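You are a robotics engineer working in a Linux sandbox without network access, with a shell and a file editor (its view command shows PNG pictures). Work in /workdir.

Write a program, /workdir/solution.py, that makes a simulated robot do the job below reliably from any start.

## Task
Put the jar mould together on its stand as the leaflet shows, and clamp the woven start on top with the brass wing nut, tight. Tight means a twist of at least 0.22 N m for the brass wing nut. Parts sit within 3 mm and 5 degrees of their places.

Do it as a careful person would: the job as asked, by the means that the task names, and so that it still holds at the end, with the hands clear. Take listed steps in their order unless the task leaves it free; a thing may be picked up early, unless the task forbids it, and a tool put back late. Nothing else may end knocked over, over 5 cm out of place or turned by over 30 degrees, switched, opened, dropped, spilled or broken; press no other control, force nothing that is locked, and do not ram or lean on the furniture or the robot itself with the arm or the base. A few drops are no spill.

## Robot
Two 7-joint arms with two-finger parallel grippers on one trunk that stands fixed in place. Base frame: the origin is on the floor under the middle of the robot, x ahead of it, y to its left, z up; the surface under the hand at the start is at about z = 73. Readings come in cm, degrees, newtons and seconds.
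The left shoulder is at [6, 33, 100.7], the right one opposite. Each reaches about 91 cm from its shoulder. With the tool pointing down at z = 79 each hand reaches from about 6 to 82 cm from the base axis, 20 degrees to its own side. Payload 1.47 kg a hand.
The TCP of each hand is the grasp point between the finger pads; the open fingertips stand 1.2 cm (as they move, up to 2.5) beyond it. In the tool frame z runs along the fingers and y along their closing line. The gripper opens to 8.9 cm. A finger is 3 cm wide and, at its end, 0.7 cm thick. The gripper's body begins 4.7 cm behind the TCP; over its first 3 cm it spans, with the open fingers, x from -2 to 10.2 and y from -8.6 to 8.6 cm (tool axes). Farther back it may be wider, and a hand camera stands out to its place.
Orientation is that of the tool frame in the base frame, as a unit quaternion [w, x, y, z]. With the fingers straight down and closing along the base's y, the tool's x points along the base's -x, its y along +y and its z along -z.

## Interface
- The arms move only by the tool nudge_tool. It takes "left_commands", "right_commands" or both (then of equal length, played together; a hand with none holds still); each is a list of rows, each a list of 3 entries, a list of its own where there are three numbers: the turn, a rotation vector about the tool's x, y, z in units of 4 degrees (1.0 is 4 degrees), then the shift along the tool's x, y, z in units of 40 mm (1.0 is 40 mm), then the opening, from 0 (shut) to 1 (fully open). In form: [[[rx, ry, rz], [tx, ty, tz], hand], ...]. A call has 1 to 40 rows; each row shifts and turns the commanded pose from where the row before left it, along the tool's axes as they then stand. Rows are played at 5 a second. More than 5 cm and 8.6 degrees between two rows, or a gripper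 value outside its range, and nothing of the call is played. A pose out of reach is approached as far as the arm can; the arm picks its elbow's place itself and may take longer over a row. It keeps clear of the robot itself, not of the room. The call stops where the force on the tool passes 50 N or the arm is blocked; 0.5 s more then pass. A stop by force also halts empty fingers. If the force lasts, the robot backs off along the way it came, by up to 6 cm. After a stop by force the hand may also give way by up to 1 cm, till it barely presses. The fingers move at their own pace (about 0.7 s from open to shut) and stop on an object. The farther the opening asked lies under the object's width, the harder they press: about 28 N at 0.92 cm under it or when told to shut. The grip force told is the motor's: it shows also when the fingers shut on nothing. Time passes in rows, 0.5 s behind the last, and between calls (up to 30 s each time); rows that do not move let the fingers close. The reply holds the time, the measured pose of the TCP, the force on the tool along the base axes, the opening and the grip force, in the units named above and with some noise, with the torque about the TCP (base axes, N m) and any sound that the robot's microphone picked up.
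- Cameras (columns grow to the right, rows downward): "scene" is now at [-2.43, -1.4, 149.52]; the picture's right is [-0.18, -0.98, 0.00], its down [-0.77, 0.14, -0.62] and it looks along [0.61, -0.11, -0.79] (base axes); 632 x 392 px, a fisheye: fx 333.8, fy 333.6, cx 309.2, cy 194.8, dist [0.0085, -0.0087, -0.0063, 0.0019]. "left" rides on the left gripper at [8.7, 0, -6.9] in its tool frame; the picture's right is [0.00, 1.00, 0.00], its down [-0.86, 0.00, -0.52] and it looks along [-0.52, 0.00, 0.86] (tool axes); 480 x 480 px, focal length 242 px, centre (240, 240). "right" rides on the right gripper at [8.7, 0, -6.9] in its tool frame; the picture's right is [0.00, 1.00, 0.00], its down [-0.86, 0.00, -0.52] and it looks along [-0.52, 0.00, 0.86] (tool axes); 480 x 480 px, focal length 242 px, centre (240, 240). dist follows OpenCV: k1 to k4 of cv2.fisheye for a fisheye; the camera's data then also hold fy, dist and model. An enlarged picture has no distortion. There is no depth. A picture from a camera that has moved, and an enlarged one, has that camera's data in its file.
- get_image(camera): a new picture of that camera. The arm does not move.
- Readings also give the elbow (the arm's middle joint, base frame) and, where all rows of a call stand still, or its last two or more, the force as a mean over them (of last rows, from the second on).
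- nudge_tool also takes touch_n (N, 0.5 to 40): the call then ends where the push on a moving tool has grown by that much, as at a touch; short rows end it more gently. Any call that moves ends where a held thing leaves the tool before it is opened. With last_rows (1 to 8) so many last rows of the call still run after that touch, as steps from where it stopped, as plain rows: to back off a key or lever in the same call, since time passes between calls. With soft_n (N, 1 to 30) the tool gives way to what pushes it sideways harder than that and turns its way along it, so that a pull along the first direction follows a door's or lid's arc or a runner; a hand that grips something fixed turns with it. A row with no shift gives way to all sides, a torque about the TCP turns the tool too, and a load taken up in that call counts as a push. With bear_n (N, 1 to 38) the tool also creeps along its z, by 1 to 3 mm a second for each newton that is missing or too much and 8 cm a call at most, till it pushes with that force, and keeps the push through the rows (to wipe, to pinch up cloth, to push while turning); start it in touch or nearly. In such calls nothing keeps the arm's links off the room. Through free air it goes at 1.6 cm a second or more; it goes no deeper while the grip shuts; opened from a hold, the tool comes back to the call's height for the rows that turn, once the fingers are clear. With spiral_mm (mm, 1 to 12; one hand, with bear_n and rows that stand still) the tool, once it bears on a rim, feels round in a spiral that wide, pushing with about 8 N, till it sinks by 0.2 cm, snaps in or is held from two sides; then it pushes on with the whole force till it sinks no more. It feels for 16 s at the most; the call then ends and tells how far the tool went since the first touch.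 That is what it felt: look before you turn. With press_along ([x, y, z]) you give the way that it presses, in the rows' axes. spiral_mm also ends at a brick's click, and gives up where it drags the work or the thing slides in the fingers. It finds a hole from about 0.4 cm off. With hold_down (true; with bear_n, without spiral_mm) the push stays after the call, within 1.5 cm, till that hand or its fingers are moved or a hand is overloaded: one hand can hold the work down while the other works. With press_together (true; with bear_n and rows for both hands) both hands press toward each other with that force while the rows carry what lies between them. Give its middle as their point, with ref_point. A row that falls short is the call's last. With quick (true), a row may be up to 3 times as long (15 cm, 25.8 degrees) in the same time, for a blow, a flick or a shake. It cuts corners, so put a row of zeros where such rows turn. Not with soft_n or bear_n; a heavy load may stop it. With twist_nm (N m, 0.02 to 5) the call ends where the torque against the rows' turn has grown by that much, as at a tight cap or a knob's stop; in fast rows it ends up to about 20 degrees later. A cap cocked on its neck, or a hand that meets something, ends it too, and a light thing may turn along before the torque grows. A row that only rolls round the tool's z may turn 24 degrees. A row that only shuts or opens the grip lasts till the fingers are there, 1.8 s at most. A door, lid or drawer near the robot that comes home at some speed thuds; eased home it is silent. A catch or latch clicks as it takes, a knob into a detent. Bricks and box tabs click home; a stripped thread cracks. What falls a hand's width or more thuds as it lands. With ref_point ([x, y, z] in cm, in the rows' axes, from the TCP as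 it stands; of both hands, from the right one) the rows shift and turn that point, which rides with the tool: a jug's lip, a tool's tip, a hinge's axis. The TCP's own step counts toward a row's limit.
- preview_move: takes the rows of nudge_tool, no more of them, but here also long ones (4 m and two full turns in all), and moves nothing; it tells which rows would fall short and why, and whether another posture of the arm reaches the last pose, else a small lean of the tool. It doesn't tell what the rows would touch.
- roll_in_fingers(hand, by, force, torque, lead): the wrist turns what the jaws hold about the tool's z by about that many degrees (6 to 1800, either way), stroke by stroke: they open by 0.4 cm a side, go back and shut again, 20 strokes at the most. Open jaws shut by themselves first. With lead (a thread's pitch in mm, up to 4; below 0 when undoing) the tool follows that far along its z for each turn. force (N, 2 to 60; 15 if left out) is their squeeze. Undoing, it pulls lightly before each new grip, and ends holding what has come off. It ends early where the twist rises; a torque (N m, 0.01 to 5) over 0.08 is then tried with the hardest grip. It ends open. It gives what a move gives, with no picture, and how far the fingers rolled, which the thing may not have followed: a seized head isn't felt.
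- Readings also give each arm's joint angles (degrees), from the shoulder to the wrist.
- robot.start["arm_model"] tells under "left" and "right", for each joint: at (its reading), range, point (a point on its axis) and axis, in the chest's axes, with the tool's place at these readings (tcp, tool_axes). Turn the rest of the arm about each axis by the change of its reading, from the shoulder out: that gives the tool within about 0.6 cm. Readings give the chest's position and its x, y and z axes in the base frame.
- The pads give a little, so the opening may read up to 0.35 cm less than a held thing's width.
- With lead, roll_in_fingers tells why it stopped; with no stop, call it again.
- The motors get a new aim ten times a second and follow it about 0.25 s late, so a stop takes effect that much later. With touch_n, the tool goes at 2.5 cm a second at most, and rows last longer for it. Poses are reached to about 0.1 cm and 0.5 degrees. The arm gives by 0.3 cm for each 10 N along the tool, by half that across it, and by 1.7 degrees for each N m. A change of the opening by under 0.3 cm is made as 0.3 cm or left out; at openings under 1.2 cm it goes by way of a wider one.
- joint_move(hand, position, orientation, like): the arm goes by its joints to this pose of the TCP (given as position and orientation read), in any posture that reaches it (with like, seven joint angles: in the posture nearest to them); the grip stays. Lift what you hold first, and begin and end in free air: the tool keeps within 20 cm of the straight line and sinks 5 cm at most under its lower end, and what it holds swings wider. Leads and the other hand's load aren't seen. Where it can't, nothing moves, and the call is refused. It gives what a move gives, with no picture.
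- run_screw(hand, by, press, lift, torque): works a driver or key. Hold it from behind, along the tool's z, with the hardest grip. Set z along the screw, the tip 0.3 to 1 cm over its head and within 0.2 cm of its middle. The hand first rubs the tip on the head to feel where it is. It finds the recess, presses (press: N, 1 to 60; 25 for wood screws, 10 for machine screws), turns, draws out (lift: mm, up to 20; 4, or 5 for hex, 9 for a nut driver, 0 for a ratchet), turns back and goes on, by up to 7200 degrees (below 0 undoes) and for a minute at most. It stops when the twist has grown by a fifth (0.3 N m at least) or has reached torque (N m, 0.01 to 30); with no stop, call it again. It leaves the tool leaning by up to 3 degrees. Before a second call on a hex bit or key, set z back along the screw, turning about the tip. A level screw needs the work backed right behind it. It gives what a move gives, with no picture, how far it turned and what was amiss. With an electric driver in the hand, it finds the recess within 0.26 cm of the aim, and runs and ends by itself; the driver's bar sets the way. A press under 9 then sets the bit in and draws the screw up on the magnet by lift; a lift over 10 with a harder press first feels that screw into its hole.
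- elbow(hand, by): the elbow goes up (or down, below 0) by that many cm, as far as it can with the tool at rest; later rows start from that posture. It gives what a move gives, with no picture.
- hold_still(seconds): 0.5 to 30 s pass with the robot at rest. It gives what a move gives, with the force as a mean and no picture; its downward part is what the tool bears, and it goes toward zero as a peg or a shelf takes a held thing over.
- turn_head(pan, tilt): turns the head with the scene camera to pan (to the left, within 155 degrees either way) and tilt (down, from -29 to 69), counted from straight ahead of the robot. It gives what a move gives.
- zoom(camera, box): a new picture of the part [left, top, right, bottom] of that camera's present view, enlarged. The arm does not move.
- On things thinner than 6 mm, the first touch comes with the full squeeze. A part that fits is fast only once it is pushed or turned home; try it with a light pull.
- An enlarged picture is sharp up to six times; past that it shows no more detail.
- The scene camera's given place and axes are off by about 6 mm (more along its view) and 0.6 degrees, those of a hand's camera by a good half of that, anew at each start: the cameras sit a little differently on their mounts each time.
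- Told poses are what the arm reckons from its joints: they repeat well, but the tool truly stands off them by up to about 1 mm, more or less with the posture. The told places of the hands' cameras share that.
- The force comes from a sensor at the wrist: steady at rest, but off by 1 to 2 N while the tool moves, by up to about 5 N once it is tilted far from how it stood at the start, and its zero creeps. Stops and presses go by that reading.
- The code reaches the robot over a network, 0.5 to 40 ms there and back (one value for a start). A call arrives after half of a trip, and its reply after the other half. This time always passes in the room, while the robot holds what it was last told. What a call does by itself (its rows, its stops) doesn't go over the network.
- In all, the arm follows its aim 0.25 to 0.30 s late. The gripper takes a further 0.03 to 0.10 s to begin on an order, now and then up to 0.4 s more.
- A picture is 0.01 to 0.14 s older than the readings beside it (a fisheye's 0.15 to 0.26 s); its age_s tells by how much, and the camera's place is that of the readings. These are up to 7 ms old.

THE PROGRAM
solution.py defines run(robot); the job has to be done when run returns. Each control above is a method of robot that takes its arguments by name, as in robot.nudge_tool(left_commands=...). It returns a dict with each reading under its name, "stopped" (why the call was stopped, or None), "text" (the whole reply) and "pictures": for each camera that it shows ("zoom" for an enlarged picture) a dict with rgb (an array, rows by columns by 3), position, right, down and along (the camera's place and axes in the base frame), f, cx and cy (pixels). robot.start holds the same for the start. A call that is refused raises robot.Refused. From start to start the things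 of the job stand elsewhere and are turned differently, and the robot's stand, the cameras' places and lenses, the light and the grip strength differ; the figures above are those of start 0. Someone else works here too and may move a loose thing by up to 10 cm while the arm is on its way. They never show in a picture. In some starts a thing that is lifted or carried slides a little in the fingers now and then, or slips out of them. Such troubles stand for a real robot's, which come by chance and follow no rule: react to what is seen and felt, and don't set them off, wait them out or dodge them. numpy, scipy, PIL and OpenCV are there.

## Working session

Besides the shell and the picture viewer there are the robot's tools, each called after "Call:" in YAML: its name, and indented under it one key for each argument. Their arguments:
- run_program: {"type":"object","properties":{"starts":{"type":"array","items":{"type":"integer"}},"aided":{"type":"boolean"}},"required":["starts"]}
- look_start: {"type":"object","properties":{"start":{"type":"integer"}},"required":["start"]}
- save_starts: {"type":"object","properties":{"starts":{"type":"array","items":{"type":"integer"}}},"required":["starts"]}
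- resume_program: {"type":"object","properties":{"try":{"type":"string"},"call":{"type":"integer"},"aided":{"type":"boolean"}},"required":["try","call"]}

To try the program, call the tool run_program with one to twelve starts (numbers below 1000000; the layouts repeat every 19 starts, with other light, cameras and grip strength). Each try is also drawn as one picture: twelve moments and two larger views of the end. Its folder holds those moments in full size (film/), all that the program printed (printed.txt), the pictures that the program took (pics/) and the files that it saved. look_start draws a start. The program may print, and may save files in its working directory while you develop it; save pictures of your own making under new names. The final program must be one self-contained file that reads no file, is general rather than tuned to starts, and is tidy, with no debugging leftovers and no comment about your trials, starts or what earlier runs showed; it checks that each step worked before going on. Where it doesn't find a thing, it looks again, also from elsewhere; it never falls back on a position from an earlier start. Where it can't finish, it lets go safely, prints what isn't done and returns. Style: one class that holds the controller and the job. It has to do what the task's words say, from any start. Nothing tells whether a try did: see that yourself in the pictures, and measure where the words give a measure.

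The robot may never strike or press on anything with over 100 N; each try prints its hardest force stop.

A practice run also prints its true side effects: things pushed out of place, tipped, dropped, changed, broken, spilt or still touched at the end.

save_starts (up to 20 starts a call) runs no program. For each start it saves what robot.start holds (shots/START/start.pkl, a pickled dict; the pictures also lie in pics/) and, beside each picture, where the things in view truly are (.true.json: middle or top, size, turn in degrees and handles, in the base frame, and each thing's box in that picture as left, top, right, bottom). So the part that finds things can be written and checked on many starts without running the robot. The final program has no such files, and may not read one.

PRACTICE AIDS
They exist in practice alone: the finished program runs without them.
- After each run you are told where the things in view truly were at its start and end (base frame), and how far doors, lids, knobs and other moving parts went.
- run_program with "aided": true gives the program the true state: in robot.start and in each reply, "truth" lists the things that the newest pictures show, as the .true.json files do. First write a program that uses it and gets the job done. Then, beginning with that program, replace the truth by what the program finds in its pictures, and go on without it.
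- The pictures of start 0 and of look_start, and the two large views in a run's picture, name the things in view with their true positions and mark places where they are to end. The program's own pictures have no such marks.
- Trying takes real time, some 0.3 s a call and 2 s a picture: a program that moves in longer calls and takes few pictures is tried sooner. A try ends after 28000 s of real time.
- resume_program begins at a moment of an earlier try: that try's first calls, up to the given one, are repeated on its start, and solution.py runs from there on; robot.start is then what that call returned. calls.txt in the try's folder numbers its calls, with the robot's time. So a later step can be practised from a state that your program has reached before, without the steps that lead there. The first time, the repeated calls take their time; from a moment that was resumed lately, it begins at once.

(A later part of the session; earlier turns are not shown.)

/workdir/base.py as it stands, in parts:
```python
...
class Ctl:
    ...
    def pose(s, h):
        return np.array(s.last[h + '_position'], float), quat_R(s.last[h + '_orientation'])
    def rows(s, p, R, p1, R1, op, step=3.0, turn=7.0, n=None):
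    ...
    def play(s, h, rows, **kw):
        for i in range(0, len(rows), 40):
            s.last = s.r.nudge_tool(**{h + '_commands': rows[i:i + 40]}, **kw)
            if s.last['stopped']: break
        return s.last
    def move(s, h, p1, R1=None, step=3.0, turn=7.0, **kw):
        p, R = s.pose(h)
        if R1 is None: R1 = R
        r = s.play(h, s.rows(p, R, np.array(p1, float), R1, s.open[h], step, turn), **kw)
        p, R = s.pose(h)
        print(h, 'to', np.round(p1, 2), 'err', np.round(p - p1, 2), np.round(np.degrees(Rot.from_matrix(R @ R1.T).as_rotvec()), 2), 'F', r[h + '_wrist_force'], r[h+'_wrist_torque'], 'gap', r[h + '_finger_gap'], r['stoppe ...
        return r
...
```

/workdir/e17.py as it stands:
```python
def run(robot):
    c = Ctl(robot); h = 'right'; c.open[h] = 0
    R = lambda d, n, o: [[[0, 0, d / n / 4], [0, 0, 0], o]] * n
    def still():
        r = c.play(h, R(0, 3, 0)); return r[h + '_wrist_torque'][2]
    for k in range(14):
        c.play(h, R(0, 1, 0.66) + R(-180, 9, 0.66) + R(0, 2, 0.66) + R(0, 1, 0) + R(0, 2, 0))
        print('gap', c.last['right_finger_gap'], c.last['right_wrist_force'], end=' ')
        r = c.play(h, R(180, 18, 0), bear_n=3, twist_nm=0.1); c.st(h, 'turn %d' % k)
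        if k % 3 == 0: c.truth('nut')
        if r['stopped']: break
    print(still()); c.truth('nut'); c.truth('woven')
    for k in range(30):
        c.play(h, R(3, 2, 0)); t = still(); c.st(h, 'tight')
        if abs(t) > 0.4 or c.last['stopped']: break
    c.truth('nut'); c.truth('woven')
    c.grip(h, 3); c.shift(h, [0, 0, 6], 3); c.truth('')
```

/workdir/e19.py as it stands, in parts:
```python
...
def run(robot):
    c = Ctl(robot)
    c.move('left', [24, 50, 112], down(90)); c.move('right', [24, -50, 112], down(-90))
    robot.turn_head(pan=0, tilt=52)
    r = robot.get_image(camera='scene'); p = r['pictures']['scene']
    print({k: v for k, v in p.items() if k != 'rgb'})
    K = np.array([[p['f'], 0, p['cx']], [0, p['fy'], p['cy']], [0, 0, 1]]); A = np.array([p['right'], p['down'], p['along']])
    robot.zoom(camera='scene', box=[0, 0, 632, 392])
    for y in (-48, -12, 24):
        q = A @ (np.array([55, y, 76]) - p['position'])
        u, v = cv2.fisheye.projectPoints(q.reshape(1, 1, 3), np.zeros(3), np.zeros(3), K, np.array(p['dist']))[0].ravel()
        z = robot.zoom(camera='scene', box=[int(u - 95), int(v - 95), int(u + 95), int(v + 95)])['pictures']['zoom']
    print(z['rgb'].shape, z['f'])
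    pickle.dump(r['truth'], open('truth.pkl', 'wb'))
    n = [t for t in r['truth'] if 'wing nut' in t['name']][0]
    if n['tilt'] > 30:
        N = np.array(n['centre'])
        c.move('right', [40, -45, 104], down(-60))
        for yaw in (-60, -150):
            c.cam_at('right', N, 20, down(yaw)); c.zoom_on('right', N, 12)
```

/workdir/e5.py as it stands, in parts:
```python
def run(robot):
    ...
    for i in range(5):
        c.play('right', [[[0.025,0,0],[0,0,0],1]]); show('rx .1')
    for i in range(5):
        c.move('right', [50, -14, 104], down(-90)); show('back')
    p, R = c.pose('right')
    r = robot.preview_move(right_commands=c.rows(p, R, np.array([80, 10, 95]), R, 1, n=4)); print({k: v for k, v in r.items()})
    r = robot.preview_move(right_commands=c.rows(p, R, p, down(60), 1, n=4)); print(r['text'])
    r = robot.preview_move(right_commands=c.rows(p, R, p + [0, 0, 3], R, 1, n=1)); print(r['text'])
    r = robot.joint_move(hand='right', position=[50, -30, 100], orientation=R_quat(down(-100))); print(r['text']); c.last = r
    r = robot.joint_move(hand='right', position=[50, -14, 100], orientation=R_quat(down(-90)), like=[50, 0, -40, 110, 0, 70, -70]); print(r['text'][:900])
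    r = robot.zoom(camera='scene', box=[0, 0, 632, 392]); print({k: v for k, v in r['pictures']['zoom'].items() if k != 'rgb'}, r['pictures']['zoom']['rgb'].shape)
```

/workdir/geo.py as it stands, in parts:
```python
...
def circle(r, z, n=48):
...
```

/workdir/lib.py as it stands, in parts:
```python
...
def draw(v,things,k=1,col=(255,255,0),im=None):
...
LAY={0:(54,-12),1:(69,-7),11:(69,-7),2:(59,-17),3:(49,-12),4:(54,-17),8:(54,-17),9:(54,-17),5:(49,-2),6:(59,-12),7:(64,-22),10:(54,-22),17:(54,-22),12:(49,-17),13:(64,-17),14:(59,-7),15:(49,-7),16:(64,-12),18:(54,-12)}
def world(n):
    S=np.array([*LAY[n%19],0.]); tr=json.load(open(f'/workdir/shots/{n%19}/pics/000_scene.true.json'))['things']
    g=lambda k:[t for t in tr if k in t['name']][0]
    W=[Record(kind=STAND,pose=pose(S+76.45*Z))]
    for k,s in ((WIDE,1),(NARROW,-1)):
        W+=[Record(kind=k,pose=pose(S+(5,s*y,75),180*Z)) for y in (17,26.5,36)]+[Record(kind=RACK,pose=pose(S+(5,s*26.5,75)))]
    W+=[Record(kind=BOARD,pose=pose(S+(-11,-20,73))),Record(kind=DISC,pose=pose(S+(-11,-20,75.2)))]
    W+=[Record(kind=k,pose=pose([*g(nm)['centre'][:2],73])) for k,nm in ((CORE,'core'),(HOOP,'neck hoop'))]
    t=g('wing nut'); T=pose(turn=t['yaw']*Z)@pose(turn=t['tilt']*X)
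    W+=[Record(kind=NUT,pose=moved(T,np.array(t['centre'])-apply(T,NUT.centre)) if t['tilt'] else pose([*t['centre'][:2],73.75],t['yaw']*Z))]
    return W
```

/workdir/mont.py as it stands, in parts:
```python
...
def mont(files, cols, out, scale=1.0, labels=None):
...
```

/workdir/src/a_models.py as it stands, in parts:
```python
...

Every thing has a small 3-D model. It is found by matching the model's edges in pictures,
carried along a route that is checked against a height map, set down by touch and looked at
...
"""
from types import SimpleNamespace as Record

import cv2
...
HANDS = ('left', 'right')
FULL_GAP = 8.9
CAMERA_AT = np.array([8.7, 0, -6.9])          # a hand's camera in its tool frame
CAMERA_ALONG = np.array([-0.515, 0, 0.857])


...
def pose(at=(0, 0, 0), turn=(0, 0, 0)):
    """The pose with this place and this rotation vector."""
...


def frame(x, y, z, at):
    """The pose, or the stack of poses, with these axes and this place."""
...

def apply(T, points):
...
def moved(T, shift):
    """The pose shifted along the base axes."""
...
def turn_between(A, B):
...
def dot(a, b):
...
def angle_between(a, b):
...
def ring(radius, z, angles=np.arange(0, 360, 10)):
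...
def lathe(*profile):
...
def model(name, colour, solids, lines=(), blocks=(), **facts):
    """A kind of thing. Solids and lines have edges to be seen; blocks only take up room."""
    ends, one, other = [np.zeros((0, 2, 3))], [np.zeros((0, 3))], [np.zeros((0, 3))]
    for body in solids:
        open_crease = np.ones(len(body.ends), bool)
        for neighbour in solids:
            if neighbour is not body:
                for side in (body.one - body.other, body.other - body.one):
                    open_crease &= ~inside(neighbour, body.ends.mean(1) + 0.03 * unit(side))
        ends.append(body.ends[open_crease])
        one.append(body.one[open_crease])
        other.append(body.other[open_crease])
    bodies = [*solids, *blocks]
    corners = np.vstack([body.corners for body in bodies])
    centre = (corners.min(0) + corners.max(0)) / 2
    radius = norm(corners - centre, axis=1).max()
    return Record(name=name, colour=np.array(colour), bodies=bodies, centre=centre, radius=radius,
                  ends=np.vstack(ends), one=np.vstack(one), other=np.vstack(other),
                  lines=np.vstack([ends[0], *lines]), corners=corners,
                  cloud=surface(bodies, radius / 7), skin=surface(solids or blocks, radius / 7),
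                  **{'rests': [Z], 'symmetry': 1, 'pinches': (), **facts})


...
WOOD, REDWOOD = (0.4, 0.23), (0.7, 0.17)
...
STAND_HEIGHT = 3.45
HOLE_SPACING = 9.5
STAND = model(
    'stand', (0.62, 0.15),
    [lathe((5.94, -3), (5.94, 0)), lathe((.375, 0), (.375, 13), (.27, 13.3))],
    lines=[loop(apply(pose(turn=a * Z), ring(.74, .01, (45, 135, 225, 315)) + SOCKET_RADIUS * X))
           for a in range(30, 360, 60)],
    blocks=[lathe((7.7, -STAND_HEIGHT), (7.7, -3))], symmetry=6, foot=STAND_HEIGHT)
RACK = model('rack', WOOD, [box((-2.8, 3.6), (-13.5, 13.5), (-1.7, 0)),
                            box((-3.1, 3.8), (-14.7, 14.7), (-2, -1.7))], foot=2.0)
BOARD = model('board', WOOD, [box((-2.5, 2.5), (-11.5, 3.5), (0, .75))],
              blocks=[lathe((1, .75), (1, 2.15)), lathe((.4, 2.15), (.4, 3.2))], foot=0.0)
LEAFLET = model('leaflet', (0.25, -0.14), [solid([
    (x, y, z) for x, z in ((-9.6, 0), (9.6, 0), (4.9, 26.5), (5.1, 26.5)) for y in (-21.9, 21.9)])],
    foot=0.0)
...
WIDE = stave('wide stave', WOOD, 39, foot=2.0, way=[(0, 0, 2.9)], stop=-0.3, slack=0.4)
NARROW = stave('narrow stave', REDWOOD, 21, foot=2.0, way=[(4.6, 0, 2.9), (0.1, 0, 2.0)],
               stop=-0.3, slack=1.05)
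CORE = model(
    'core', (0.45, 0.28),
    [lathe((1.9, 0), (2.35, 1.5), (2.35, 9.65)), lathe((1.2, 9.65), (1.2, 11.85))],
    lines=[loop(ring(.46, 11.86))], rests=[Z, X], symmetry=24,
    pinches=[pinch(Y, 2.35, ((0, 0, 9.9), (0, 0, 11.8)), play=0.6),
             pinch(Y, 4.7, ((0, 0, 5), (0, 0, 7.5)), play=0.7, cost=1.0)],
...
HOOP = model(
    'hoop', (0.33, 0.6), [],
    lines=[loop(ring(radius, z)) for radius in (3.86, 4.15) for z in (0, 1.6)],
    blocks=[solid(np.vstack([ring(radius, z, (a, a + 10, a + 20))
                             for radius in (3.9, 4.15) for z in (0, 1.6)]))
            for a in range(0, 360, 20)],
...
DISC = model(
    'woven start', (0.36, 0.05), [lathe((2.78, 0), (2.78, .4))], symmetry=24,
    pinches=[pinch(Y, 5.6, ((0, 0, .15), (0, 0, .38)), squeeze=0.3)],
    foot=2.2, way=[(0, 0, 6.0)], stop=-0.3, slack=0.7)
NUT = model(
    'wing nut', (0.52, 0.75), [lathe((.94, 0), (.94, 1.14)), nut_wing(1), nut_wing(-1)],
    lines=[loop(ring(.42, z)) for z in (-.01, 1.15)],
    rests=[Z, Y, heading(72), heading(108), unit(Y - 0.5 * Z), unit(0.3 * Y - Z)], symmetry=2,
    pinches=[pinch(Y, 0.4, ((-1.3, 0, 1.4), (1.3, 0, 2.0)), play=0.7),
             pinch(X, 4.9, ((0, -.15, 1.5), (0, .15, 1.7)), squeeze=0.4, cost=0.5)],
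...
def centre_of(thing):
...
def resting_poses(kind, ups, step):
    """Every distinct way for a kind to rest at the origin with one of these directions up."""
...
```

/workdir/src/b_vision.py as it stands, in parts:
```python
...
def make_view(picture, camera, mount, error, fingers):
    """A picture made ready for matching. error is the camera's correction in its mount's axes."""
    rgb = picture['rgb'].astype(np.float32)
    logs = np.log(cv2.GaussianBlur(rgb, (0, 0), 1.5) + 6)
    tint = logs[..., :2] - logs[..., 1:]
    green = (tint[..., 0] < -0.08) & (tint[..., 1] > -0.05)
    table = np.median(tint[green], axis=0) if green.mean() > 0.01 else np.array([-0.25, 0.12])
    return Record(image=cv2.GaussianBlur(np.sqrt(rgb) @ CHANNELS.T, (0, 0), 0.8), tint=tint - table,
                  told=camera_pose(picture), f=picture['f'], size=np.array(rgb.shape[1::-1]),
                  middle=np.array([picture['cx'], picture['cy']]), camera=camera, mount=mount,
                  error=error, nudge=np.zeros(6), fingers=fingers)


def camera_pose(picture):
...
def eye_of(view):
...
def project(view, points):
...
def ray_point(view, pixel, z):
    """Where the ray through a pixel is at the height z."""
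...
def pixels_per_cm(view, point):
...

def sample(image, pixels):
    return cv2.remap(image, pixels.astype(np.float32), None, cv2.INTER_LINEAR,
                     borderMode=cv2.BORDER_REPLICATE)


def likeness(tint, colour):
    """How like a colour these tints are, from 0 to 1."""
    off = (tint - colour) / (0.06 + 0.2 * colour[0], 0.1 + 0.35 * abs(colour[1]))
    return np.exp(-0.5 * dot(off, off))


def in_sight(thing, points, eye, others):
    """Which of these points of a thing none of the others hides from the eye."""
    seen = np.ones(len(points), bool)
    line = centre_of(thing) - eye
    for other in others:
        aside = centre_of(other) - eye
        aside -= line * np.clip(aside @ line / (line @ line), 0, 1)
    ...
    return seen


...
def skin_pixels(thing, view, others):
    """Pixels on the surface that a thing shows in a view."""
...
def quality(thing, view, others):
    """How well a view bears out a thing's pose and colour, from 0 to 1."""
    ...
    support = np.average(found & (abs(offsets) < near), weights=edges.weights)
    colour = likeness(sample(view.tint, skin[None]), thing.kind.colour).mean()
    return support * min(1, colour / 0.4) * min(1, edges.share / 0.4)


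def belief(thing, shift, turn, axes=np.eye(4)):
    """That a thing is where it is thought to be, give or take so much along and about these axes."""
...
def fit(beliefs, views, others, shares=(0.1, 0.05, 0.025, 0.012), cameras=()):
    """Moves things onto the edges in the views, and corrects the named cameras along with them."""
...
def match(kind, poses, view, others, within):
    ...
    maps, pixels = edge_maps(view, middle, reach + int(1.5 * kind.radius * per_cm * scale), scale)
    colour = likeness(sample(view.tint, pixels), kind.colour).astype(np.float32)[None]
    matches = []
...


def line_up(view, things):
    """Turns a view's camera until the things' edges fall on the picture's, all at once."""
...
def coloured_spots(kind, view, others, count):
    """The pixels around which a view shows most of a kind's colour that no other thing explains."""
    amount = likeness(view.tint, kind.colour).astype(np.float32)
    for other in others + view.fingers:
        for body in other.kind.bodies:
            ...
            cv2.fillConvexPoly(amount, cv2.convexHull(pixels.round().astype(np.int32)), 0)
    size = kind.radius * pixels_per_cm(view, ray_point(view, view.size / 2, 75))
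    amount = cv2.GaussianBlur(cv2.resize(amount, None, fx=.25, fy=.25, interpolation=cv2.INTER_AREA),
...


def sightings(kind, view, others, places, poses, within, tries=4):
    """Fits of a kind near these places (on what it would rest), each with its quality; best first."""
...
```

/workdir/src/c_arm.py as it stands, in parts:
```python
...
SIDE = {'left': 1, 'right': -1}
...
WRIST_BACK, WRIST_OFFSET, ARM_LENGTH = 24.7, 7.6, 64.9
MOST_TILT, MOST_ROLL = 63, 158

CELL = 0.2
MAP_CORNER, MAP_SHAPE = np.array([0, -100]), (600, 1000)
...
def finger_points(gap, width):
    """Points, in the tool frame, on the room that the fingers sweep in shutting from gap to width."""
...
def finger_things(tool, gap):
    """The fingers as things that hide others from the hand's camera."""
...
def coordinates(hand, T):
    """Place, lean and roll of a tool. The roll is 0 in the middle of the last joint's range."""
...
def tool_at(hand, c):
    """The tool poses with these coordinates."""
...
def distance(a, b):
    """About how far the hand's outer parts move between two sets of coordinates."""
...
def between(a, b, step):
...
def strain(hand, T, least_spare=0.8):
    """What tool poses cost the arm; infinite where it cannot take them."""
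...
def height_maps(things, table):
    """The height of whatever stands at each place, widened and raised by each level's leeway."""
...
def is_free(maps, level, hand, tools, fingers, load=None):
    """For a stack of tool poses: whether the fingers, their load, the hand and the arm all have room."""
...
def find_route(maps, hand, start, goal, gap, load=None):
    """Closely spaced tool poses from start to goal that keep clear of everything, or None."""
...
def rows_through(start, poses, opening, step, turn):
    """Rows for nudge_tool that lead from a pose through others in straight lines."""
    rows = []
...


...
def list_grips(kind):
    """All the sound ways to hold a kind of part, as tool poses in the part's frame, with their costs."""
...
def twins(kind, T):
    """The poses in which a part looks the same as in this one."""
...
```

View /workdir/v/a.png

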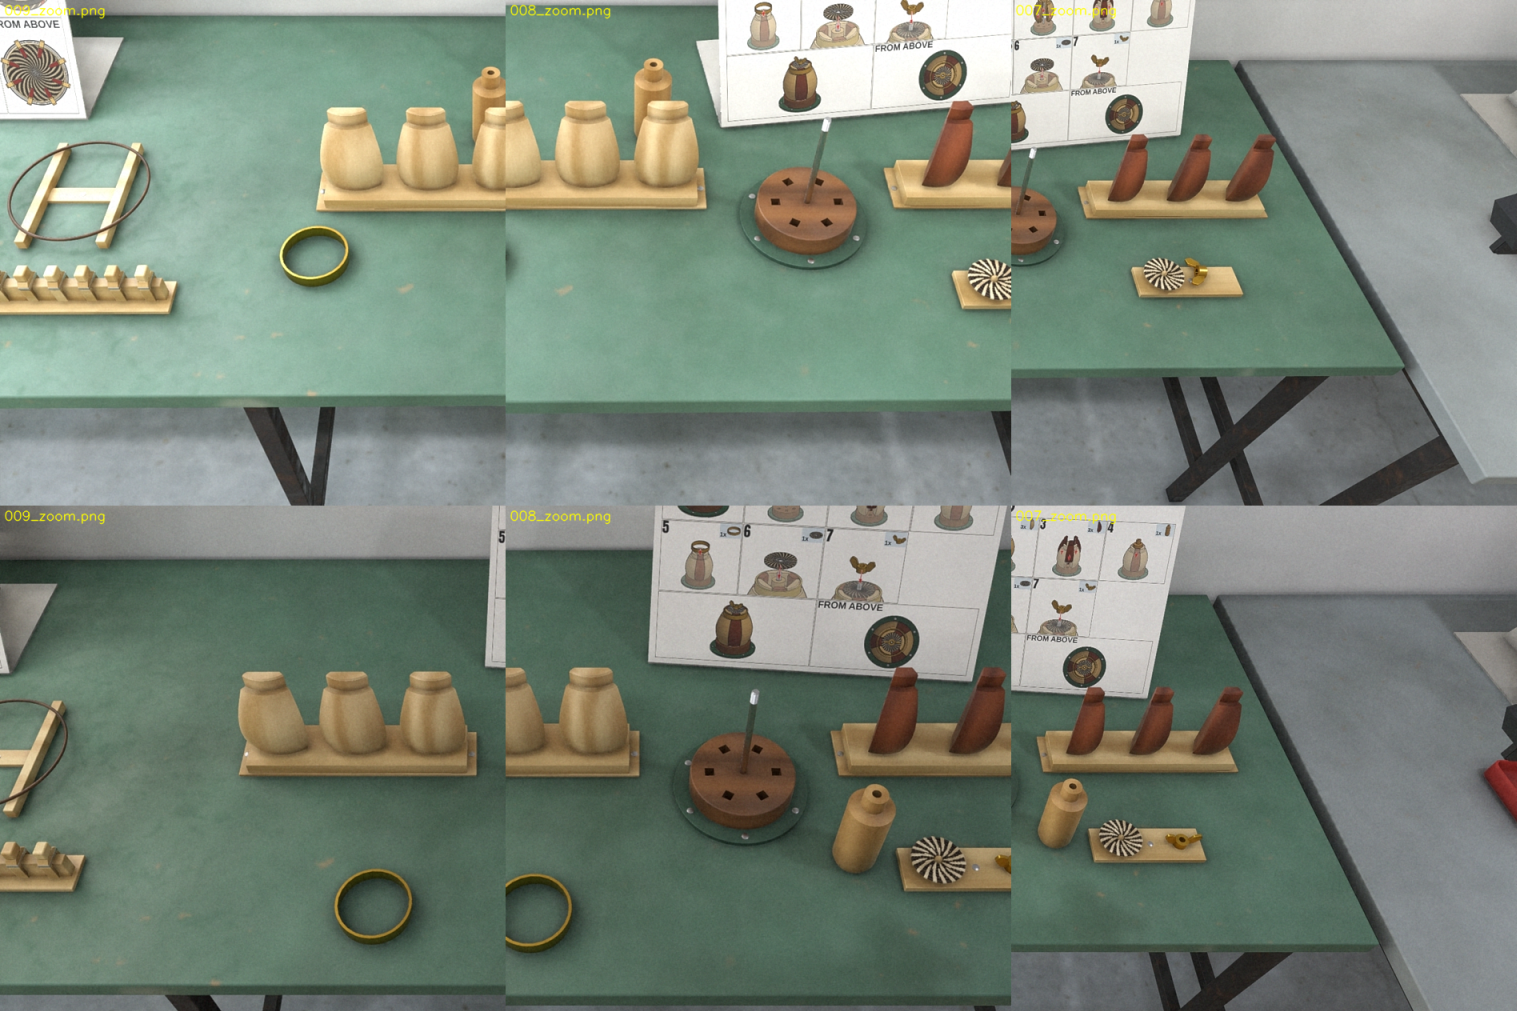

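```bash
cd /workdir; cat > src/d_job.py <<'EOF'

# ---------------------------------------------------------------- the job

PARTS = (WIDE, NARROW, CORE, HOOP, DISC, NUT)
PLAIN_WAY = Record(way=[(0, 0, 2.9)], slack=0.4)      # onto the table or into a rack
PARK = {hand: pose((24, 50 * side, 112), 90 * side * Z) @ pose(turn=180 * Y)
        for hand, side in SIDE.items()}
PARK_JOINTS = [18, -57, -30, 125.5, -25.5, 106, -96]
EXTRA_MOVE = 3.0          # what it costs to set a part down on the way and take it anew
GOOD_FIT = 0.55
TIGHT = 0.34              # N m, with a margin over what is asked


class MouldBuilder:
    """The controller and the job. A step that goes wrong raises RuntimeError."""

    def __init__(self, robot):
        self.robot, self.state = robot, robot.start
        self.errors = {camera: np.zeros(6) for camera in ('scene', *HANDS)}
        self.gaps = {hand: robot.start[hand + '_finger_gap'] for hand in HANDS}
        self.grips = {kind.name: list_grips(kind) for kind in PARTS}
        self.failures = Counter()
        self.table = 73.0
        self.things, self.tiles = [], []
        self.stand = self.held = self.lens = None
        self.tight = False

    # ------------------------------------------------------------ moving

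    def call(self, control, **arguments):
        try:
            self.state = getattr(self.robot, control)(**arguments)
        except self.robot.Refused as refusal:
            raise RuntimeError(f'{control} was refused: {refusal}') from refusal
        if self.held:
            self.held.part.pose = self.tool(self.held.hand) @ self.held.at
        return self.state

    def tool(self, hand):
        w, x, y, z = self.state[hand + '_orientation']
        return frame(*Rotation.from_quat([x, y, z, w]).as_matrix().T, self.state[hand + '_position'])

    def gap(self, hand):
        return self.state[hand + '_finger_gap']

    def play(self, hand, rows, **options):
        """Plays rows and tells whether something stopped them."""
        for first in range(0, len(rows), 40):
            self.call('nudge_tool', **{hand + '_commands': rows[first:first + 40]}, **options)
            stopped = self.state['stopped'] or ''
            if self.held and ('left the tool' in stopped or self.gap(hand) < self.held.gap - 0.2):
                name, self.held = self.held.part.kind.name, None
                raise RuntimeError(f'the {name} slipped out of the fingers')
            if stopped:
                return True
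        return False

    def follow(self, hand, poses, step, turn, **options):
        rows = rows_through(self.tool(hand), poses, self.gaps[hand] / FULL_GAP, step, turn)
        return self.play(hand, rows, **options)

    def feel(self, hand, shift, touch, step=0.5):
        """Shifts the tool slowly and tells whether it touched something."""
        return self.follow(hand, [moved(self.tool(hand), shift)], step, 4, touch_n=touch)

    def set_gap(self, hand, gap):
        gap = float(np.clip(gap, 0, FULL_GAP))
        if gap != self.gaps[hand]:
            self.gaps[hand] = gap
            self.play(hand, [[[0, 0, 0], [0, 0, 0], gap / FULL_GAP]] * 3)

    def settle(self, hand, goal):
        """A short move that brings the tool, or the origin of what it holds, exactly to its place."""
        point = self.held.at[:3, 3] if self.held else np.zeros(3)
        touched = self.follow(hand, [goal], 0.5, 2, touch_n=6)
        for _ in range(2):
            miss = (apply(goal, point) - apply(self.tool(hand), point)).round(1)
            if miss.any() and not touched:
                touched = self.feel(hand, miss, 6)
        if touched or norm(apply(goal, point) - apply(self.tool(hand), point)) > 0.3:
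            raise RuntimeError(f'the {hand} hand is kept from its place')

    def others(self, *excepted):
        return [thing for thing in self.things if all(thing is not one for one in excepted)]

    def maps(self, *excepted):
        return height_maps(self.others(*excepted), self.table)

    def in_reach(self, hand, goals):
        """Whether the arm can go through these tool poses, one after the other."""
        marks = coordinates(hand, np.array([self.tool(hand), *goals]))
        poses = tool_at(hand, np.vstack([between(a, b, 14) for a, b in zip(marks, marks[1:])]))
        rows = rows_through(self.tool(hand), poses, self.gaps[hand] / FULL_GAP, 40, 120)
        try:
            return 'every row is in reach' in self.robot.preview_move(
                **{hand + '_commands': rows[:40]})['text']
        except self.robot.Refused:
            return False

    def travel(self, hand, goal):
        """Takes the hand and its load to a tool pose, round whatever is in the way."""
        load = apply(self.held.at, self.held.part.kind.cloud) if self.held else None
        maps = self.maps(self.held and self.held.part)
        route = find_route(maps, hand, self.tool(hand), goal, self.gap(hand), load)
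        if route is None:
            raise RuntimeError(f'there is no free way for the {hand} hand')
        stopped = self.follow(hand, route, 3, 8)
        if stopped or norm((self.tool(hand) - goal)[:3, 3]) > 1.5:
            raise RuntimeError(f'the {hand} hand did not get through')

    def park(self, hand):
        """Takes an arm out of the way and out of the head's view."""
        if np.allclose(self.state[hand + '_joint angles'], PARK_JOINTS, atol=12):
            return
        if self.stand:
            with suppress(RuntimeError):
                self.travel(hand, PARK[hand])
        if not np.allclose(self.state[hand + '_joint angles'], PARK_JOINTS, atol=12):
            rise = 106 - self.tool(hand)[2, 3]
            if rise > 0:
                self.feel(hand, rise * Z, 10)
            x, y, z, w = Rotation.from_matrix(PARK[hand][:3, :3]).as_quat().tolist()
            self.call('joint_move', hand=hand, position=PARK[hand][:3, 3].tolist(),
                      orientation=[w, x, y, z], like=PARK_JOINTS)

    def make_room_for(self, hand):
        self.park(HANDS[hand == 'left'])

    # ------------------------------------------------------------ looking

    def zoom(self, camera, pixel, half, size):
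        left, top = np.clip(pixel - half, 0, np.subtract(size, 2 * half)).astype(int).tolist()
        box = [left, top, left + 2 * half, top + 2 * half]
        return self.call('zoom', camera=camera, box=box)['pictures']['zoom']

    def scene_view(self, point, half=95):
        """An enlarged picture from the head's camera, so many of its pixels round a point."""
        lens, mount = self.lens, camera_pose(self.lens)
        matrix = np.array([[lens['f'], 0, lens['cx']], [0, lens['fy'], lens['cy']], [0, 0, 1]])
        pixel = cv2.fisheye.projectPoints(apply(inv(mount), point).reshape(1, 1, 3), np.zeros(3),
                                          np.zeros(3), matrix, np.array(lens['dist']))[0].ravel()
        picture = self.zoom('scene', pixel, half, lens['rgb'].shape[1::-1])
        return make_view(picture, 'scene', mount, self.errors['scene'], [])

    def hand_view(self, hand, points, margin=1.0):
        """An enlarged picture from a hand's camera that takes in these points."""
        local = apply(inv(self.tool(hand) @ HAND_CAMERA), points)
        depth = local[:, 2:].clip(2)
        pixels, spare = 240 + 242 * local[:, :2] / depth, 242 * margin / depth
        low, high = (pixels - spare).min(0).clip(0, 480), (pixels + spare).max(0).clip(0, 480)
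        picture = self.zoom(hand, (low + high) / 2, int(max(40, *(high - low) / 2)), (480, 480))
        return make_view(picture, hand, camera_pose(picture), self.errors[hand],
                         finger_things(self.tool(hand), self.gap(hand)))

    def survey(self):
        """Parks the arms and pictures the table with the head's camera."""
        for hand in HANDS:
            self.park(hand)
        self.call('turn_head', pan=0, tilt=52)
        self.lens = self.call('get_image', camera='scene')['pictures']['scene']
        self.tiles = [self.scene_view((55, y, self.table + 3)) for y in (-48, -12, 24)]

    def viewpoints(self, hand, thing, away):
        """The tool poses from which a hand's camera sees a thing from so far, with their costs."""
        turns = np.array([pose(turn=azimuth * Z) @ pose(turn=(180 - tilt) * Y)
                          for azimuth in range(0, 360, 15) for tilt in (-30, -15, 0, 15, 30)])
        tools = moved(turns, centre_of(thing) - apply(turns, apply(HAND_CAMERA, away * Z)))
        costs = strain(hand, tools, 2.0)
        costs[~is_free(self.maps(), 3, hand, tools, finger_points(FULL_GAP, 0))] = np.inf
        tools, costs = tools[np.isfinite(costs)], costs[np.isfinite(costs)]
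        points = apply(thing.pose, thing.kind.skin[::8])
        seen = [in_sight(thing, points, eye, self.things).mean()
                for eye in apply(tools, HAND_CAMERA[:3, 3])]
        return tools, costs + 8 * (1 - np.array(seen))

    def go_round(self, hand, thing, away, count):
        """Takes a hand's camera to up to so many unlike viewpoints on a thing, pausing at each."""
        self.make_room_for(hand)
        tools, costs = self.viewpoints(hand, thing, away)
        unlike = np.full(len(tools), 100.0)
        for _ in range(3 * count):
            if not count or not np.isfinite(costs).any():
                return
            way = distance(coordinates(hand, tools), coordinates(hand, self.tool(hand)))
            best = np.argmin(0.5 * costs + way / 40 - unlike / 25)
            costs[best] = np.inf
            if self.in_reach(hand, [tools[best]]):
                self.travel(hand, tools[best])
                unlike = np.minimum(unlike, angle_between(tools[:, :3, 0], tools[best, :3, 0])
                                    + angle_between(tools[:, :3, 2], tools[best, :3, 2]))
                count -= 1
                yield

    # ------------------------------------------------------------ finding things

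    def search(self, kind, views, ups, floor, places=None, within=None):
        """Likely poses of a kind on a floor, with their qualities, the best first."""
        poses = resting_poses(kind, ups, 15)
        height = floor + np.mean([apply(T, kind.centre)[2] for T in poses])
        found = []
        for view in views:
            points = places or [ray_point(view, spot, height)
                                for spot in coloured_spots(kind, view, self.things, 5)]
            here = [np.append(point[:2], floor) for point in points
                    if most_central(views, point) is view]
            found += sightings(kind, view, self.things, here, poses, within or 0.5 * kind.radius + 1)
        return sorted(found, key=lambda f: -f[0])

    def add(self, kind, T):
        self.things.append(Record(kind=kind, pose=T))
        return self.things[-1]

    def find_laid_out(self, kind, places=None, within=None, views=None):
        """Finds a thing that stands as the kit is laid out; None if there is none."""
        found = self.search(kind, views or self.tiles, [Z], self.table + kind.foot, places, within)
        return self.add(kind, found[0][1]) if found and found[0][0] > 0.4 else None

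    def find_kit(self):
        """Finds the stand, the racks with their staves and what else is in plain view."""
        self.things = []
        stand = self.find_laid_out(STAND)
        racks = []
        for kind in (NARROW, WIDE):
            staves = [centre_of(stave) for _ in range(3) if (stave := self.find_laid_out(kind))]
            racks.append(staves and self.find_laid_out(RACK, [np.mean(staves, 0)], HOLE_SPACING))
        if not (stand and all(racks)):
            raise RuntimeError('the stand and its racks are not in view')
        leftward = centre_of(racks[1]) - centre_of(racks[0])
        stand.pose = max(twins(STAND, stand.pose), key=lambda T: T[:3, 1] @ leftward)
        behind = apply(stand.pose, (25, 0, 10))
        self.find_laid_out(LEAFLET, [behind], 20, [self.scene_view(behind, 190)])
        self.stand = stand
        self.find_laid_out(CORE)
        self.find_laid_out(HOOP)
        if board := self.find_laid_out(BOARD):
            self.find_laid_out(DISC, [board.pose[:3, 3], apply(board.pose, -8 * Y)])

    def calibrate(self):
        """Corrects all cameras and all poses together, from several looks at the same things."""
        views = list(self.tiles)
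        known = [thing for thing in self.things if thing.kind is not LEAFLET]
        around = self.stand.pose[:3, 3] + np.vstack([ring(9, -3), ring(1, 13)])
        for hand in HANDS:
            self.set_gap(hand, FULL_GAP)
            for _ in self.go_round(hand, self.stand, 33, 4):
                views += [self.hand_view(hand, around, margin) for margin in (1, 99)]
                line_up(views[-1], known)
                views[-2].nudge += views[-1].nudge
        beliefs = [belief(thing, (2, 2, 0.3), (0.2, 0.2, 5)) for thing in known]
        for view in views[len(self.tiles):]:
            fit([], [view], self.things, anchors=known, nudge=(1, 1))
        fit(beliefs, views, self.things, (0.1, 0.07, 0.05, 0.025, 0.012, 0.012), cameras=self.errors)
        self.table = self.stand.pose[2, 3] - STAND_HEIGHT


def run(robot):
    MouldBuilder(robot).do_job()
EOF
python3 - <<'EOF'
import re
p='/workdir/src/a_models.py'; s=open(p).read()
s=s.replace("from types import SimpleNamespace as Record\n","from collections import Counter\nfrom contextlib import suppress\nfrom types import SimpleNamespace as Record\n")
s=s.replace("""CAMERA_AT = np.array([8.7, 0, -6.9])          # a hand's camera in its tool frame
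CAMERA_ALONG = np.array([-0.515, 0, 0.857])
""","")
open(p,'w').write(s)
p='/workdir/src/c_arm.py'; s=open(p).read()
s=s.replace("MOST_TILT, MOST_ROLL = 63, 158\n","MOST_TILT, MOST_ROLL = 63, 158\nHAND_CAMERA = frame(Y, (-0.857, 0, -0.515), (-0.515, 0, 0.857), (8.7, 0, -6.9))    # in the tool frame\n")
open(p,'w').write(s)
p='/workdir/src/b_vision.py'; s=open(p).read()
s=s.replace('''def sample(image''','''def most_central(views, point):
    return min(views, key=lambda view: norm(project(view, point) / view.size - 0.5))


def sample(image''')
open(p,'w').write(s)
EOF
cat > t3.py <<'EOF'
from lib import *
class R: start={'left_finger_gap':8.9,'right_finger_gap':8.9}
B=MouldBuilder(R)
for n in map(int,sys.argv[1:]) if sys.argv[1:] else (19,20,22,24,26,28,29,31,33,34,35,37):
    D=f'runs/022_start{n}/pics/'; m=camera_pose(picture(D+'005_scene')); e=np.zeros(6)
    B.tiles=[load(D+f'00{i}_zoom',m,e) for i in (7,8,9)]; W=world(n); full=load(D+'006_zoom',m,e)
    B.scene_view=lambda *a: full
    t=time.time()
    try: B.find_kit()
    except RuntimeError as x: print(x)
    out=[]
    for th in B.things:
        c=[w for w in W if w.kind is th.kind]; v=full if th.kind is LEAFLET else most_central(B.tiles,centre_of(th))
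        q=quality(th,v,B.things)
        if c:
            w=min(c,key=lambda w:norm(centre_of(w)-centre_of(th))); a=min(norm(turn_between(T,th.pose)) for T in twins(w.kind,w.pose))
            out.append(f'{th.kind.name[:3]} {q:.2f}/{norm(centre_of(w)-centre_of(th)):.1f}/{a:.0f}')
        else: out.append(f'lea {q:.2f} {(th.pose[:2,3]-LAY[n%19]).round()}')
    print(n,round(time.time()-t),' '.join(out))
mont([draw(v,B.things) for v in B.tiles[::-1]]+[draw(full,B.things)],2,'v/a.png',.9)
EOF
python3 t3.py
```

```text
19 7 sta 0.99/1.1/1 nar 0.95/1.1/3 nar 0.96/1.1/2 nar 0.95/1.1/3 rac 0.94/1.1/180 wid 0.94/1.5/1 wid 0.89/1.8/3 wid 0.74/2.1/8 rac 0.96/1.4/180 lea 0.91 [24.  9.] cor 0.93/1.3/2 boa 0.92/1.2/179 wov 0.52/3.6/3
20 7 sta 1.00/1.2/1 nar 0.99/0.8/1 nar 0.99/0.5/1 nar 0.99/0.5/1 rac 0.93/0.6/180 wid 0.97/1.0/1 wid 0.92/1.0/1 wid 0.90/1.0/0 rac 0.95/1.6/179 lea 0.92 [29. -9.] cor 0.94/0.9/0 hoo 0.95/1.3/0 boa 0.87/1.3/179 wov 0.88/0.2/4
22 7 sta 0.99/0.9/1 nar 0.91/1.7/4 nar 0.97/1.2/1 nar 0.89/1.6/4 rac 0.96/1.1/180 wid 0.87/1.3/1 wid 0.85/1.2/3 wid 0.85/1.2/3 rac 0.87/1.0/180 lea 0.98 [ 26. -15.] cor 0.91/1.2/2 boa 0.93/1.1/179 wov 0.57/1.1/3
24 7 sta 1.00/1.7/1 nar 1.00/1.6/1 nar 0.94/1.4/2 nar 1.00/1.6/1 rac 0.94/1.7/180 wid 0.96/2.3/1 wid 0.89/2.1/1 wid 0.96/2.3/1 rac 0.86/2.1/180 lea 0.79 [24. -4.] cor 0.94/2.1/1 hoo 0.94/1.7/2 boa 0.97/1.7/179 wov 0.84/1.4/2
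26 9 sta 0.99/2.3/1 nar 0.98/2.5/1 nar 0.96/2.4/1 nar 0.96/2.4/1 rac 0.95/2.5/179 wid 0.96/2.5/1 wid 0.91/2.5/1 wid 0.96/2.5/1 rac 0.89/2.4/1 lea 0.90 [28. -8.] cor 0.75/2.9/2 boa 0.92/2.1/179 wov 0.63/4.8/2
28 9 sta 0.99/1.7/1 nar 0.98/1.9/1 nar 0.98/1.9/1 nar 0.98/1.9/1 rac 0.88/1.9/179 wid 0.89/1.7/3 wid 0.88/1.7/1 wid 0.80/1.9/4 rac 0.97/1.8/1 lea 0.81 [30.  1.] cor 0.97/1.4/1 boa 0.96/1.7/179 wov 0.88/1.9/4
29 9 sta 0.98/0.6/0 nar 0.98/0.3/1 nar 0.98/0.3/1 nar 0.98/0.3/1 rac 0.90/0.4/2 wid 0.93/0.8/1 wid 0.93/0.8/1 wid 0.93/0.8/1 rac 0.69/0.2/2 lea 0.81 [24. -2.] cor 0.95/1.1/1 boa 0.99/0.4/180 wov 0.88/0.2/4
31 8 sta 0.99/1.2/1 nar 0.98/1.5/1 nar 0.98/1.5/1 nar 0.98/1.5/1 rac 0.89/1.5/180 wid 0.91/1.2/1 wid 0.83/1.5/4 wid 0.77/1.4/4 rac 0.99/1.2/180 lea 0.92 [26.  9.] cor 0.94/1.2/4 boa 0.95/1.3/179 wov 0.83/1.5/3
33 8 sta 0.99/0.3/1 nar 0.98/0.6/4 nar 0.98/0.5/1 nar 0.98/0.6/3 rac 0.97/0.1/180 wid 0.92/0.5/1 wid 0.87/0.5/3 wid 0.87/0.5/3 rac 0.87/0.8/180 lea 0.92 [27. 12.] cor 0.91/0.4/3 boa 0.94/1.1/2 wov 0.80/0.4/3
34 8 sta 1.00/1.3/1 nar 0.97/1.2/1 nar 0.97/1.2/1 nar 0.97/1.2/1 rac 0.81/1.4/180 wid 0.95/1.2/1 wid 0.95/1.3/1 wid 0.94/1.3/0 rac 0.83/1.1/180 lea 0.95 [28. -1.] cor 0.95/1.7/1 hoo 0.80/1.0/1 boa 0.95/1.1/4 wov 0.49/1.3/1
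35 7 sta 0.99/0.5/1 nar 0.93/0.6/0 nar 0.98/0.4/1 nar 0.98/0.4/1 rac 0.40/19.3/30 wid 0.93/0.8/1 wid 0.90/0.6/1 wid 0.90/0.6/1 rac 0.89/0.7/180 lea 0.75 [27.  7.] cor 0.93/0.7/1 boa 0.71/98.3/7
37 8 sta 0.99/1.0/0 nar 0.98/1.0/1 nar 0.98/1.0/1 nar 0.98/1.0/1 rac 0.90/1.1/180 wid 0.93/1.2/1 wid 0.89/1.2/2 wid 0.92/1.2/1 rac 0.88/1.1/180 lea 0.91 [ 28. -11.] cor 0.93/1.4/1 boa 0.89/0.9/180 wov 0.48/2.5/2
```

```bash
cd /workdir; python3 - <<'EOF'
p='/workdir/src/a_models.py'; s=open(p).read()
a=s.index("RACK = model("); b=s.index("LEAFLET = model(")
s=s[:a]+'''RACK = model('rack', WOOD, [box((-3.2, 3.2), (-13.5, 13.5), (-1.7, 0)),
                            box((-3.5, 3.5), (-14.7, 14.7), (-2, -1.7))], symmetry=2, foot=2.0)
BOARD = model('board', WOOD, [box((-2.5, 2.5), (-7.5, 7.5), (0, .75))], symmetry=2, foot=0.0)
PEG = model('peg', WOOD, [], blocks=[lathe((1, -1.45), (1, -.05)), lathe((.4, -.05), (.4, 1))])
'''+s[b:]
open(p,'w').write(s)
p='/workdir/src/d_job.py'; s=open(p).read()
s=s.replace("within or 0.5 * kind.radius + 1)","within or 0.5 * kind.radius + 2.5)")
s=s.replace("self.find_laid_out(DISC, [board.pose[:3, 3], apply(board.pose, -8 * Y)])","self.find_laid_out(DISC, list(apply(board.pose, [4 * Y, -4 * Y])), 1.5)")
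open(p,'w').write(s)
p='/workdir/lib.py'; s=open(p).read()
s=s.replace("pose(S+(5,s*26.5,75))","pose(S+(5.4,s*26.5,75))").replace("Record(kind=BOARD,pose=pose(S+(-11,-20,73)))","Record(kind=BOARD,pose=pose(S+(-11,-24,73))),Record(kind=PEG,pose=pose(S+(-11,-20,75.2)))")
open(p,'w').write(s)
EOF
python3 t3.py 19 22 26 28 31 33 34 37; python3 mont.py v/b.png 4 0.7 runs/022_start{26,28,31,33}/pics/01{2,5}_zoom.png
```

```text
19 8 sta 0.99/1.1/1 nar 0.95/1.1/3 nar 0.96/1.1/2 nar 0.96/1.1/1 rac 0.90/1.1/1 wid 0.94/1.5/1 wid 0.89/1.8/3 wid 0.74/2.1/8 rac 0.96/1.4/1 lea 0.91 [24.  9.] cor 0.93/1.3/2 boa 0.90/1.2/2 wov 0.84/1.0/0
22 8 sta 0.99/0.9/1 nar 0.91/1.7/4 nar 0.97/1.2/1 nar 0.97/1.2/1 rac 0.94/1.1/3 wid 0.87/1.3/1 wid 0.85/1.2/3 wid 0.85/1.2/3 rac 0.87/1.0/2 lea 0.98 [ 26. -15.] cor 0.91/1.2/2 boa 0.88/15.6/5
26 9 sta 0.99/2.3/1 nar 0.98/2.5/1 nar 0.96/2.4/1 nar 0.96/2.4/1 rac 0.90/2.4/1 wid 0.96/2.5/1 wid 0.96/2.5/1 wid 0.96/2.5/1 rac 0.81/2.4/1 lea 0.90 [28. -8.] cor 0.76/2.9/2 boa 0.91/2.2/1 wov 0.71/4.9/3
28 8 sta 0.99/1.7/1 nar 0.98/1.9/1 nar 0.98/2.0/1 nar 0.98/1.9/1 rac 0.89/1.9/2 wid 0.89/1.7/3 wid 0.88/1.7/1 wid 0.80/1.9/4 rac 0.97/1.8/1 lea 0.81 [30.  1.] cor 0.97/1.4/1 boa 0.98/1.7/2 wov 0.89/1.9/4
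31 9 sta 0.99/1.2/1 nar 0.98/1.5/1 nar 0.98/1.5/1 nar 0.98/1.5/1 rac 0.90/1.6/1 wid 0.91/1.2/1 wid 0.82/1.2/2 wid 0.78/1.4/4 rac 0.99/1.2/3 lea 0.92 [26.  9.] cor 0.94/1.2/4 boa 0.96/1.4/1 wov 0.89/1.5/3
33 7 sta 0.99/0.3/1 nar 0.98/0.6/4 nar 0.99/0.5/1 nar 0.98/0.6/3 rac 0.91/0.7/2 wid 0.92/0.5/1 wid 0.87/0.5/3 wid 0.87/0.5/3 rac 0.86/0.8/2 lea 0.92 [27. 12.] cor 0.91/0.4/3 boa 0.93/46.2/7
34 9 sta 1.00/1.3/1 nar 0.98/1.2/1 nar 0.97/1.3/1 nar 0.97/1.4/0 rac 0.91/1.1/3 wid 0.95/1.2/1 wid 0.94/1.3/0 wid 0.94/1.3/0 rac 0.81/1.1/2 lea 0.95 [28. -1.] cor 0.95/1.7/1 hoo 0.80/1.0/1 boa 0.97/1.2/4 wov 0.82/1.0/4
37 8 sta 0.99/1.0/0 nar 0.98/1.0/1 nar 0.98/1.0/1 nar 0.98/1.0/1 rac 0.87/1.1/1 wid 0.93/1.2/1 wid 0.92/1.2/1 wid 0.92/1.2/1 rac 0.79/1.1/2 lea 0.91 [ 28. -11.] cor 0.93/1.4/1 boa 0.91/0.9/0 wov 0.85/1.2/3
```

```bash
cd /workdir; python3 - <<'EOF'
p='/workdir/src/b_vision.py'; s=open(p).read()
a=s.index("def likeness("); b=s.index("def in_sight(")
s=s[:a]+'''def likeness(kind, view, point):
    """How like a kind each pixel looks, from 0 to 1: by its colour or, if it has none, its stripes."""
    if kind.name not in view.likeness:
        if kind.colour is None:
            window = np.ones((int(0.8 * pixels_per_cm(view, point)) | 1,) * 2)
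            light, dark = (cv2.morphologyEx(view.image[..., 0], operation, window)
                           for operation in (cv2.MORPH_CLOSE, cv2.MORPH_OPEN))
            amount = (4 * (1 - dark / (light + 1)) - 1).clip(0, 1)
        else:
            red, yellow = kind.colour
            off = (view.tint - kind.colour) / (0.06 + 0.2 * red, 0.1 + 0.35 * abs(yellow))
            amount = np.exp(-0.5 * dot(off, off))
        view.likeness[kind.name] = amount.astype(np.float32)
    return view.likeness[kind.name]


'''+s[b:]
s=s.replace("fingers=fingers)","fingers=fingers, likeness={})")
s=s.replace("likeness(sample(view.tint, skin[None]), thing.kind.colour).mean()","sample(likeness(thing.kind, view, centre_of(thing)), skin[None]).mean()")
s=s.replace("likeness(sample(view.tint, pixels), kind.colour).astype(np.float32)[None]","sample(likeness(kind, view, centre), pixels)[None]")
s=s.replace("    amount = likeness(view.tint, kind.colour).astype(np.float32)\n","    middle = ray_point(view, view.size / 2, 75)\n    amount = likeness(kind, view, middle).copy()\n")
s=s.replace("pixels_per_cm(view, ray_point(view, view.size / 2, 75))","pixels_per_cm(view, middle)")
open(p,'w').write(s)
p='/workdir/src/a_models.py'; s=open(p).read()
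s=s.replace("colour=np.array(colour)","colour=colour").replace("'woven start', (0.36, 0.05),","'woven start', None,")
open(p,'w').write(s)
EOF
cat > t4.py <<'EOF'
from lib import *
ims=[]
for n in (26,37):
    D=f'runs/022_start{n}/pics/'; m=camera_pose(picture(D+'005_scene')); e=np.zeros(6)
    V=[load(D+f'00{i}_zoom',m,e) for i in (7,8,9)]
    for k,v in ((DISC,V[0]),(NUT,V[0]),(HOOP,V[2])):
        im=cv2.cvtColor((likeness(k,v,np.array([55,-12,75]))*255).astype(np.uint8),cv2.COLOR_GRAY2BGR)//2+v.rgb[...,::-1]//3
        for s in coloured_spots(k,v,[],5): cv2.circle(im,tuple(s.astype(int)),6,(0,0,255),2)
        ims.append(im)
mont(ims,3,'v/a.png',.7)
EOF
python3 t4.py
```

```text
(no output)
```

View /workdir/v/a.png

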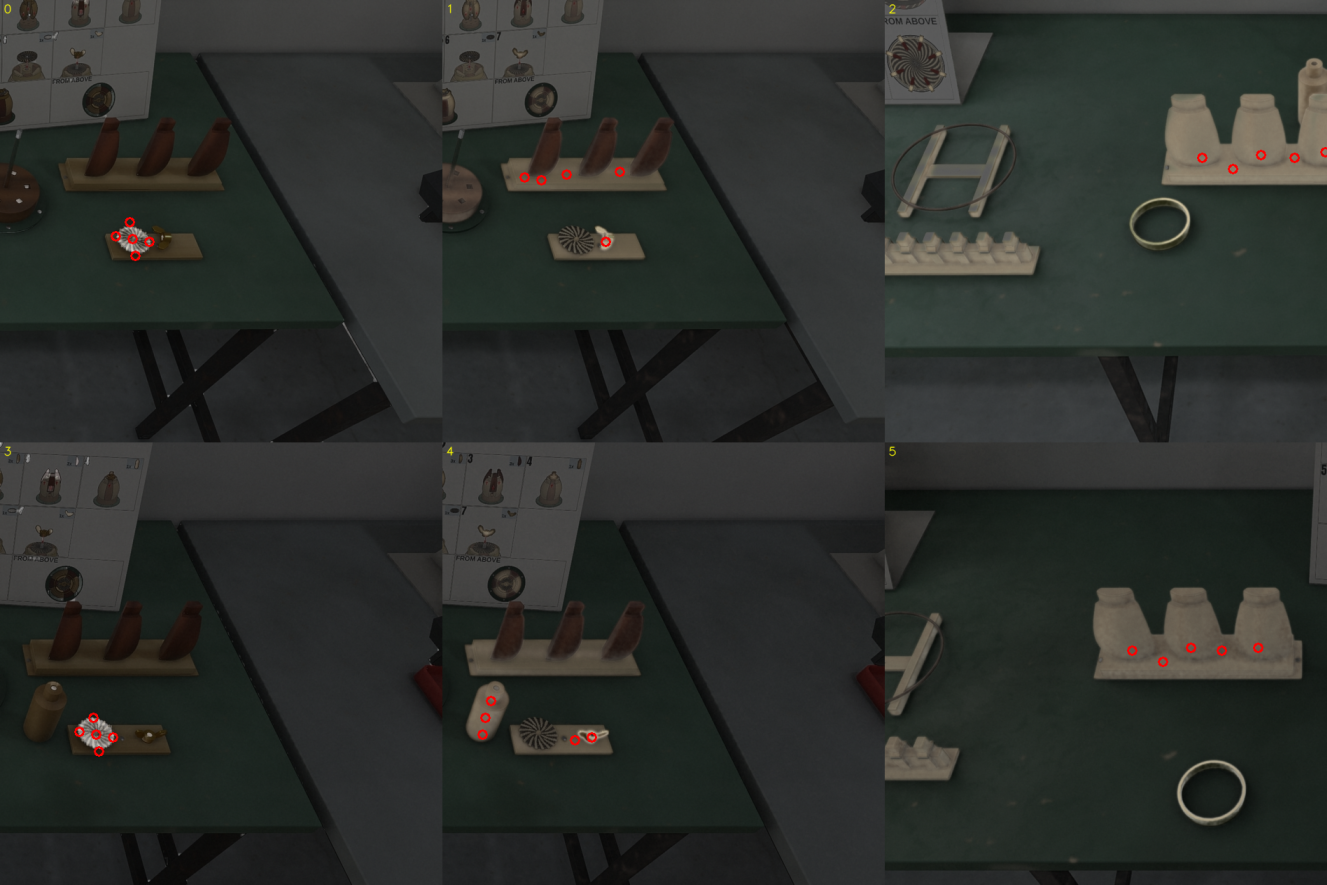

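```bash
cd /workdir; cat > t5.py <<'EOF'
from lib import *
res={}
def acc(tag,v,W):
    for th in W:
        if th.kind in (PEG,DISC) if False else th.kind.name in ('peg','woven start'): continue
        if apply(inv(eye_of(v)),centre_of(th))[2]<5: continue
        sk=skin_pixels(th,v,W)
        if len(sk)>15: res.setdefault((tag,th.kind.name),[]).append(sample(v.tint,sk[None])[0])
for n in (19,20,22,24,26,28,29,31,33,34,37):
    D=f'runs/022_start{n}/pics/'; m=camera_pose(picture(D+'005_scene')); e=np.zeros(6)
    V=[load(D+f'00{i}_zoom',m,e) for i in (7,8,9)]; W=world(n)
    for v in V: line_up(v,W)
    fit([belief(t_,.02,.3) for t_ in W],V,W,(0.2,0.15,0.1,0.07,0.05,0.025,0.012),cameras=['scene'])
    for v in V: acc('scene',v,W)
e=np.array([0.378,-0.172,1.053,-0.262,0.181,0.093]); W=world(0)
for f in sorted(glob.glob('runs/021_start0/pics/*_zoom.png')):
    v=load(f,None,e,'right'); acc('hand',v,W)
for k in sorted(res,key=lambda k:k[::-1]):
    r=np.vstack(res[k]); m=np.array([np.median(x,0) for x in res[k]])
    print(k,'red',np.percentile(r[:,0],(10,50,90)).round(2),'yel',np.percentile(r[:,1],(10,50,90)).round(2),'medians',m.min(0).round(2),m.max(0).round(2))
EOF
python3 t5.py
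```

```text
Traceback (most recent call last):
  File "/workdir/t5.py", line 12, in <module>
    for v in V: line_up(v,W)
                ~~~~~~~^^^^^
  File "<string>", line 534, in line_up
  File "<string>", line 376, in outline
IndexError: index -1 is out of bounds for axis 0 with size 0
```

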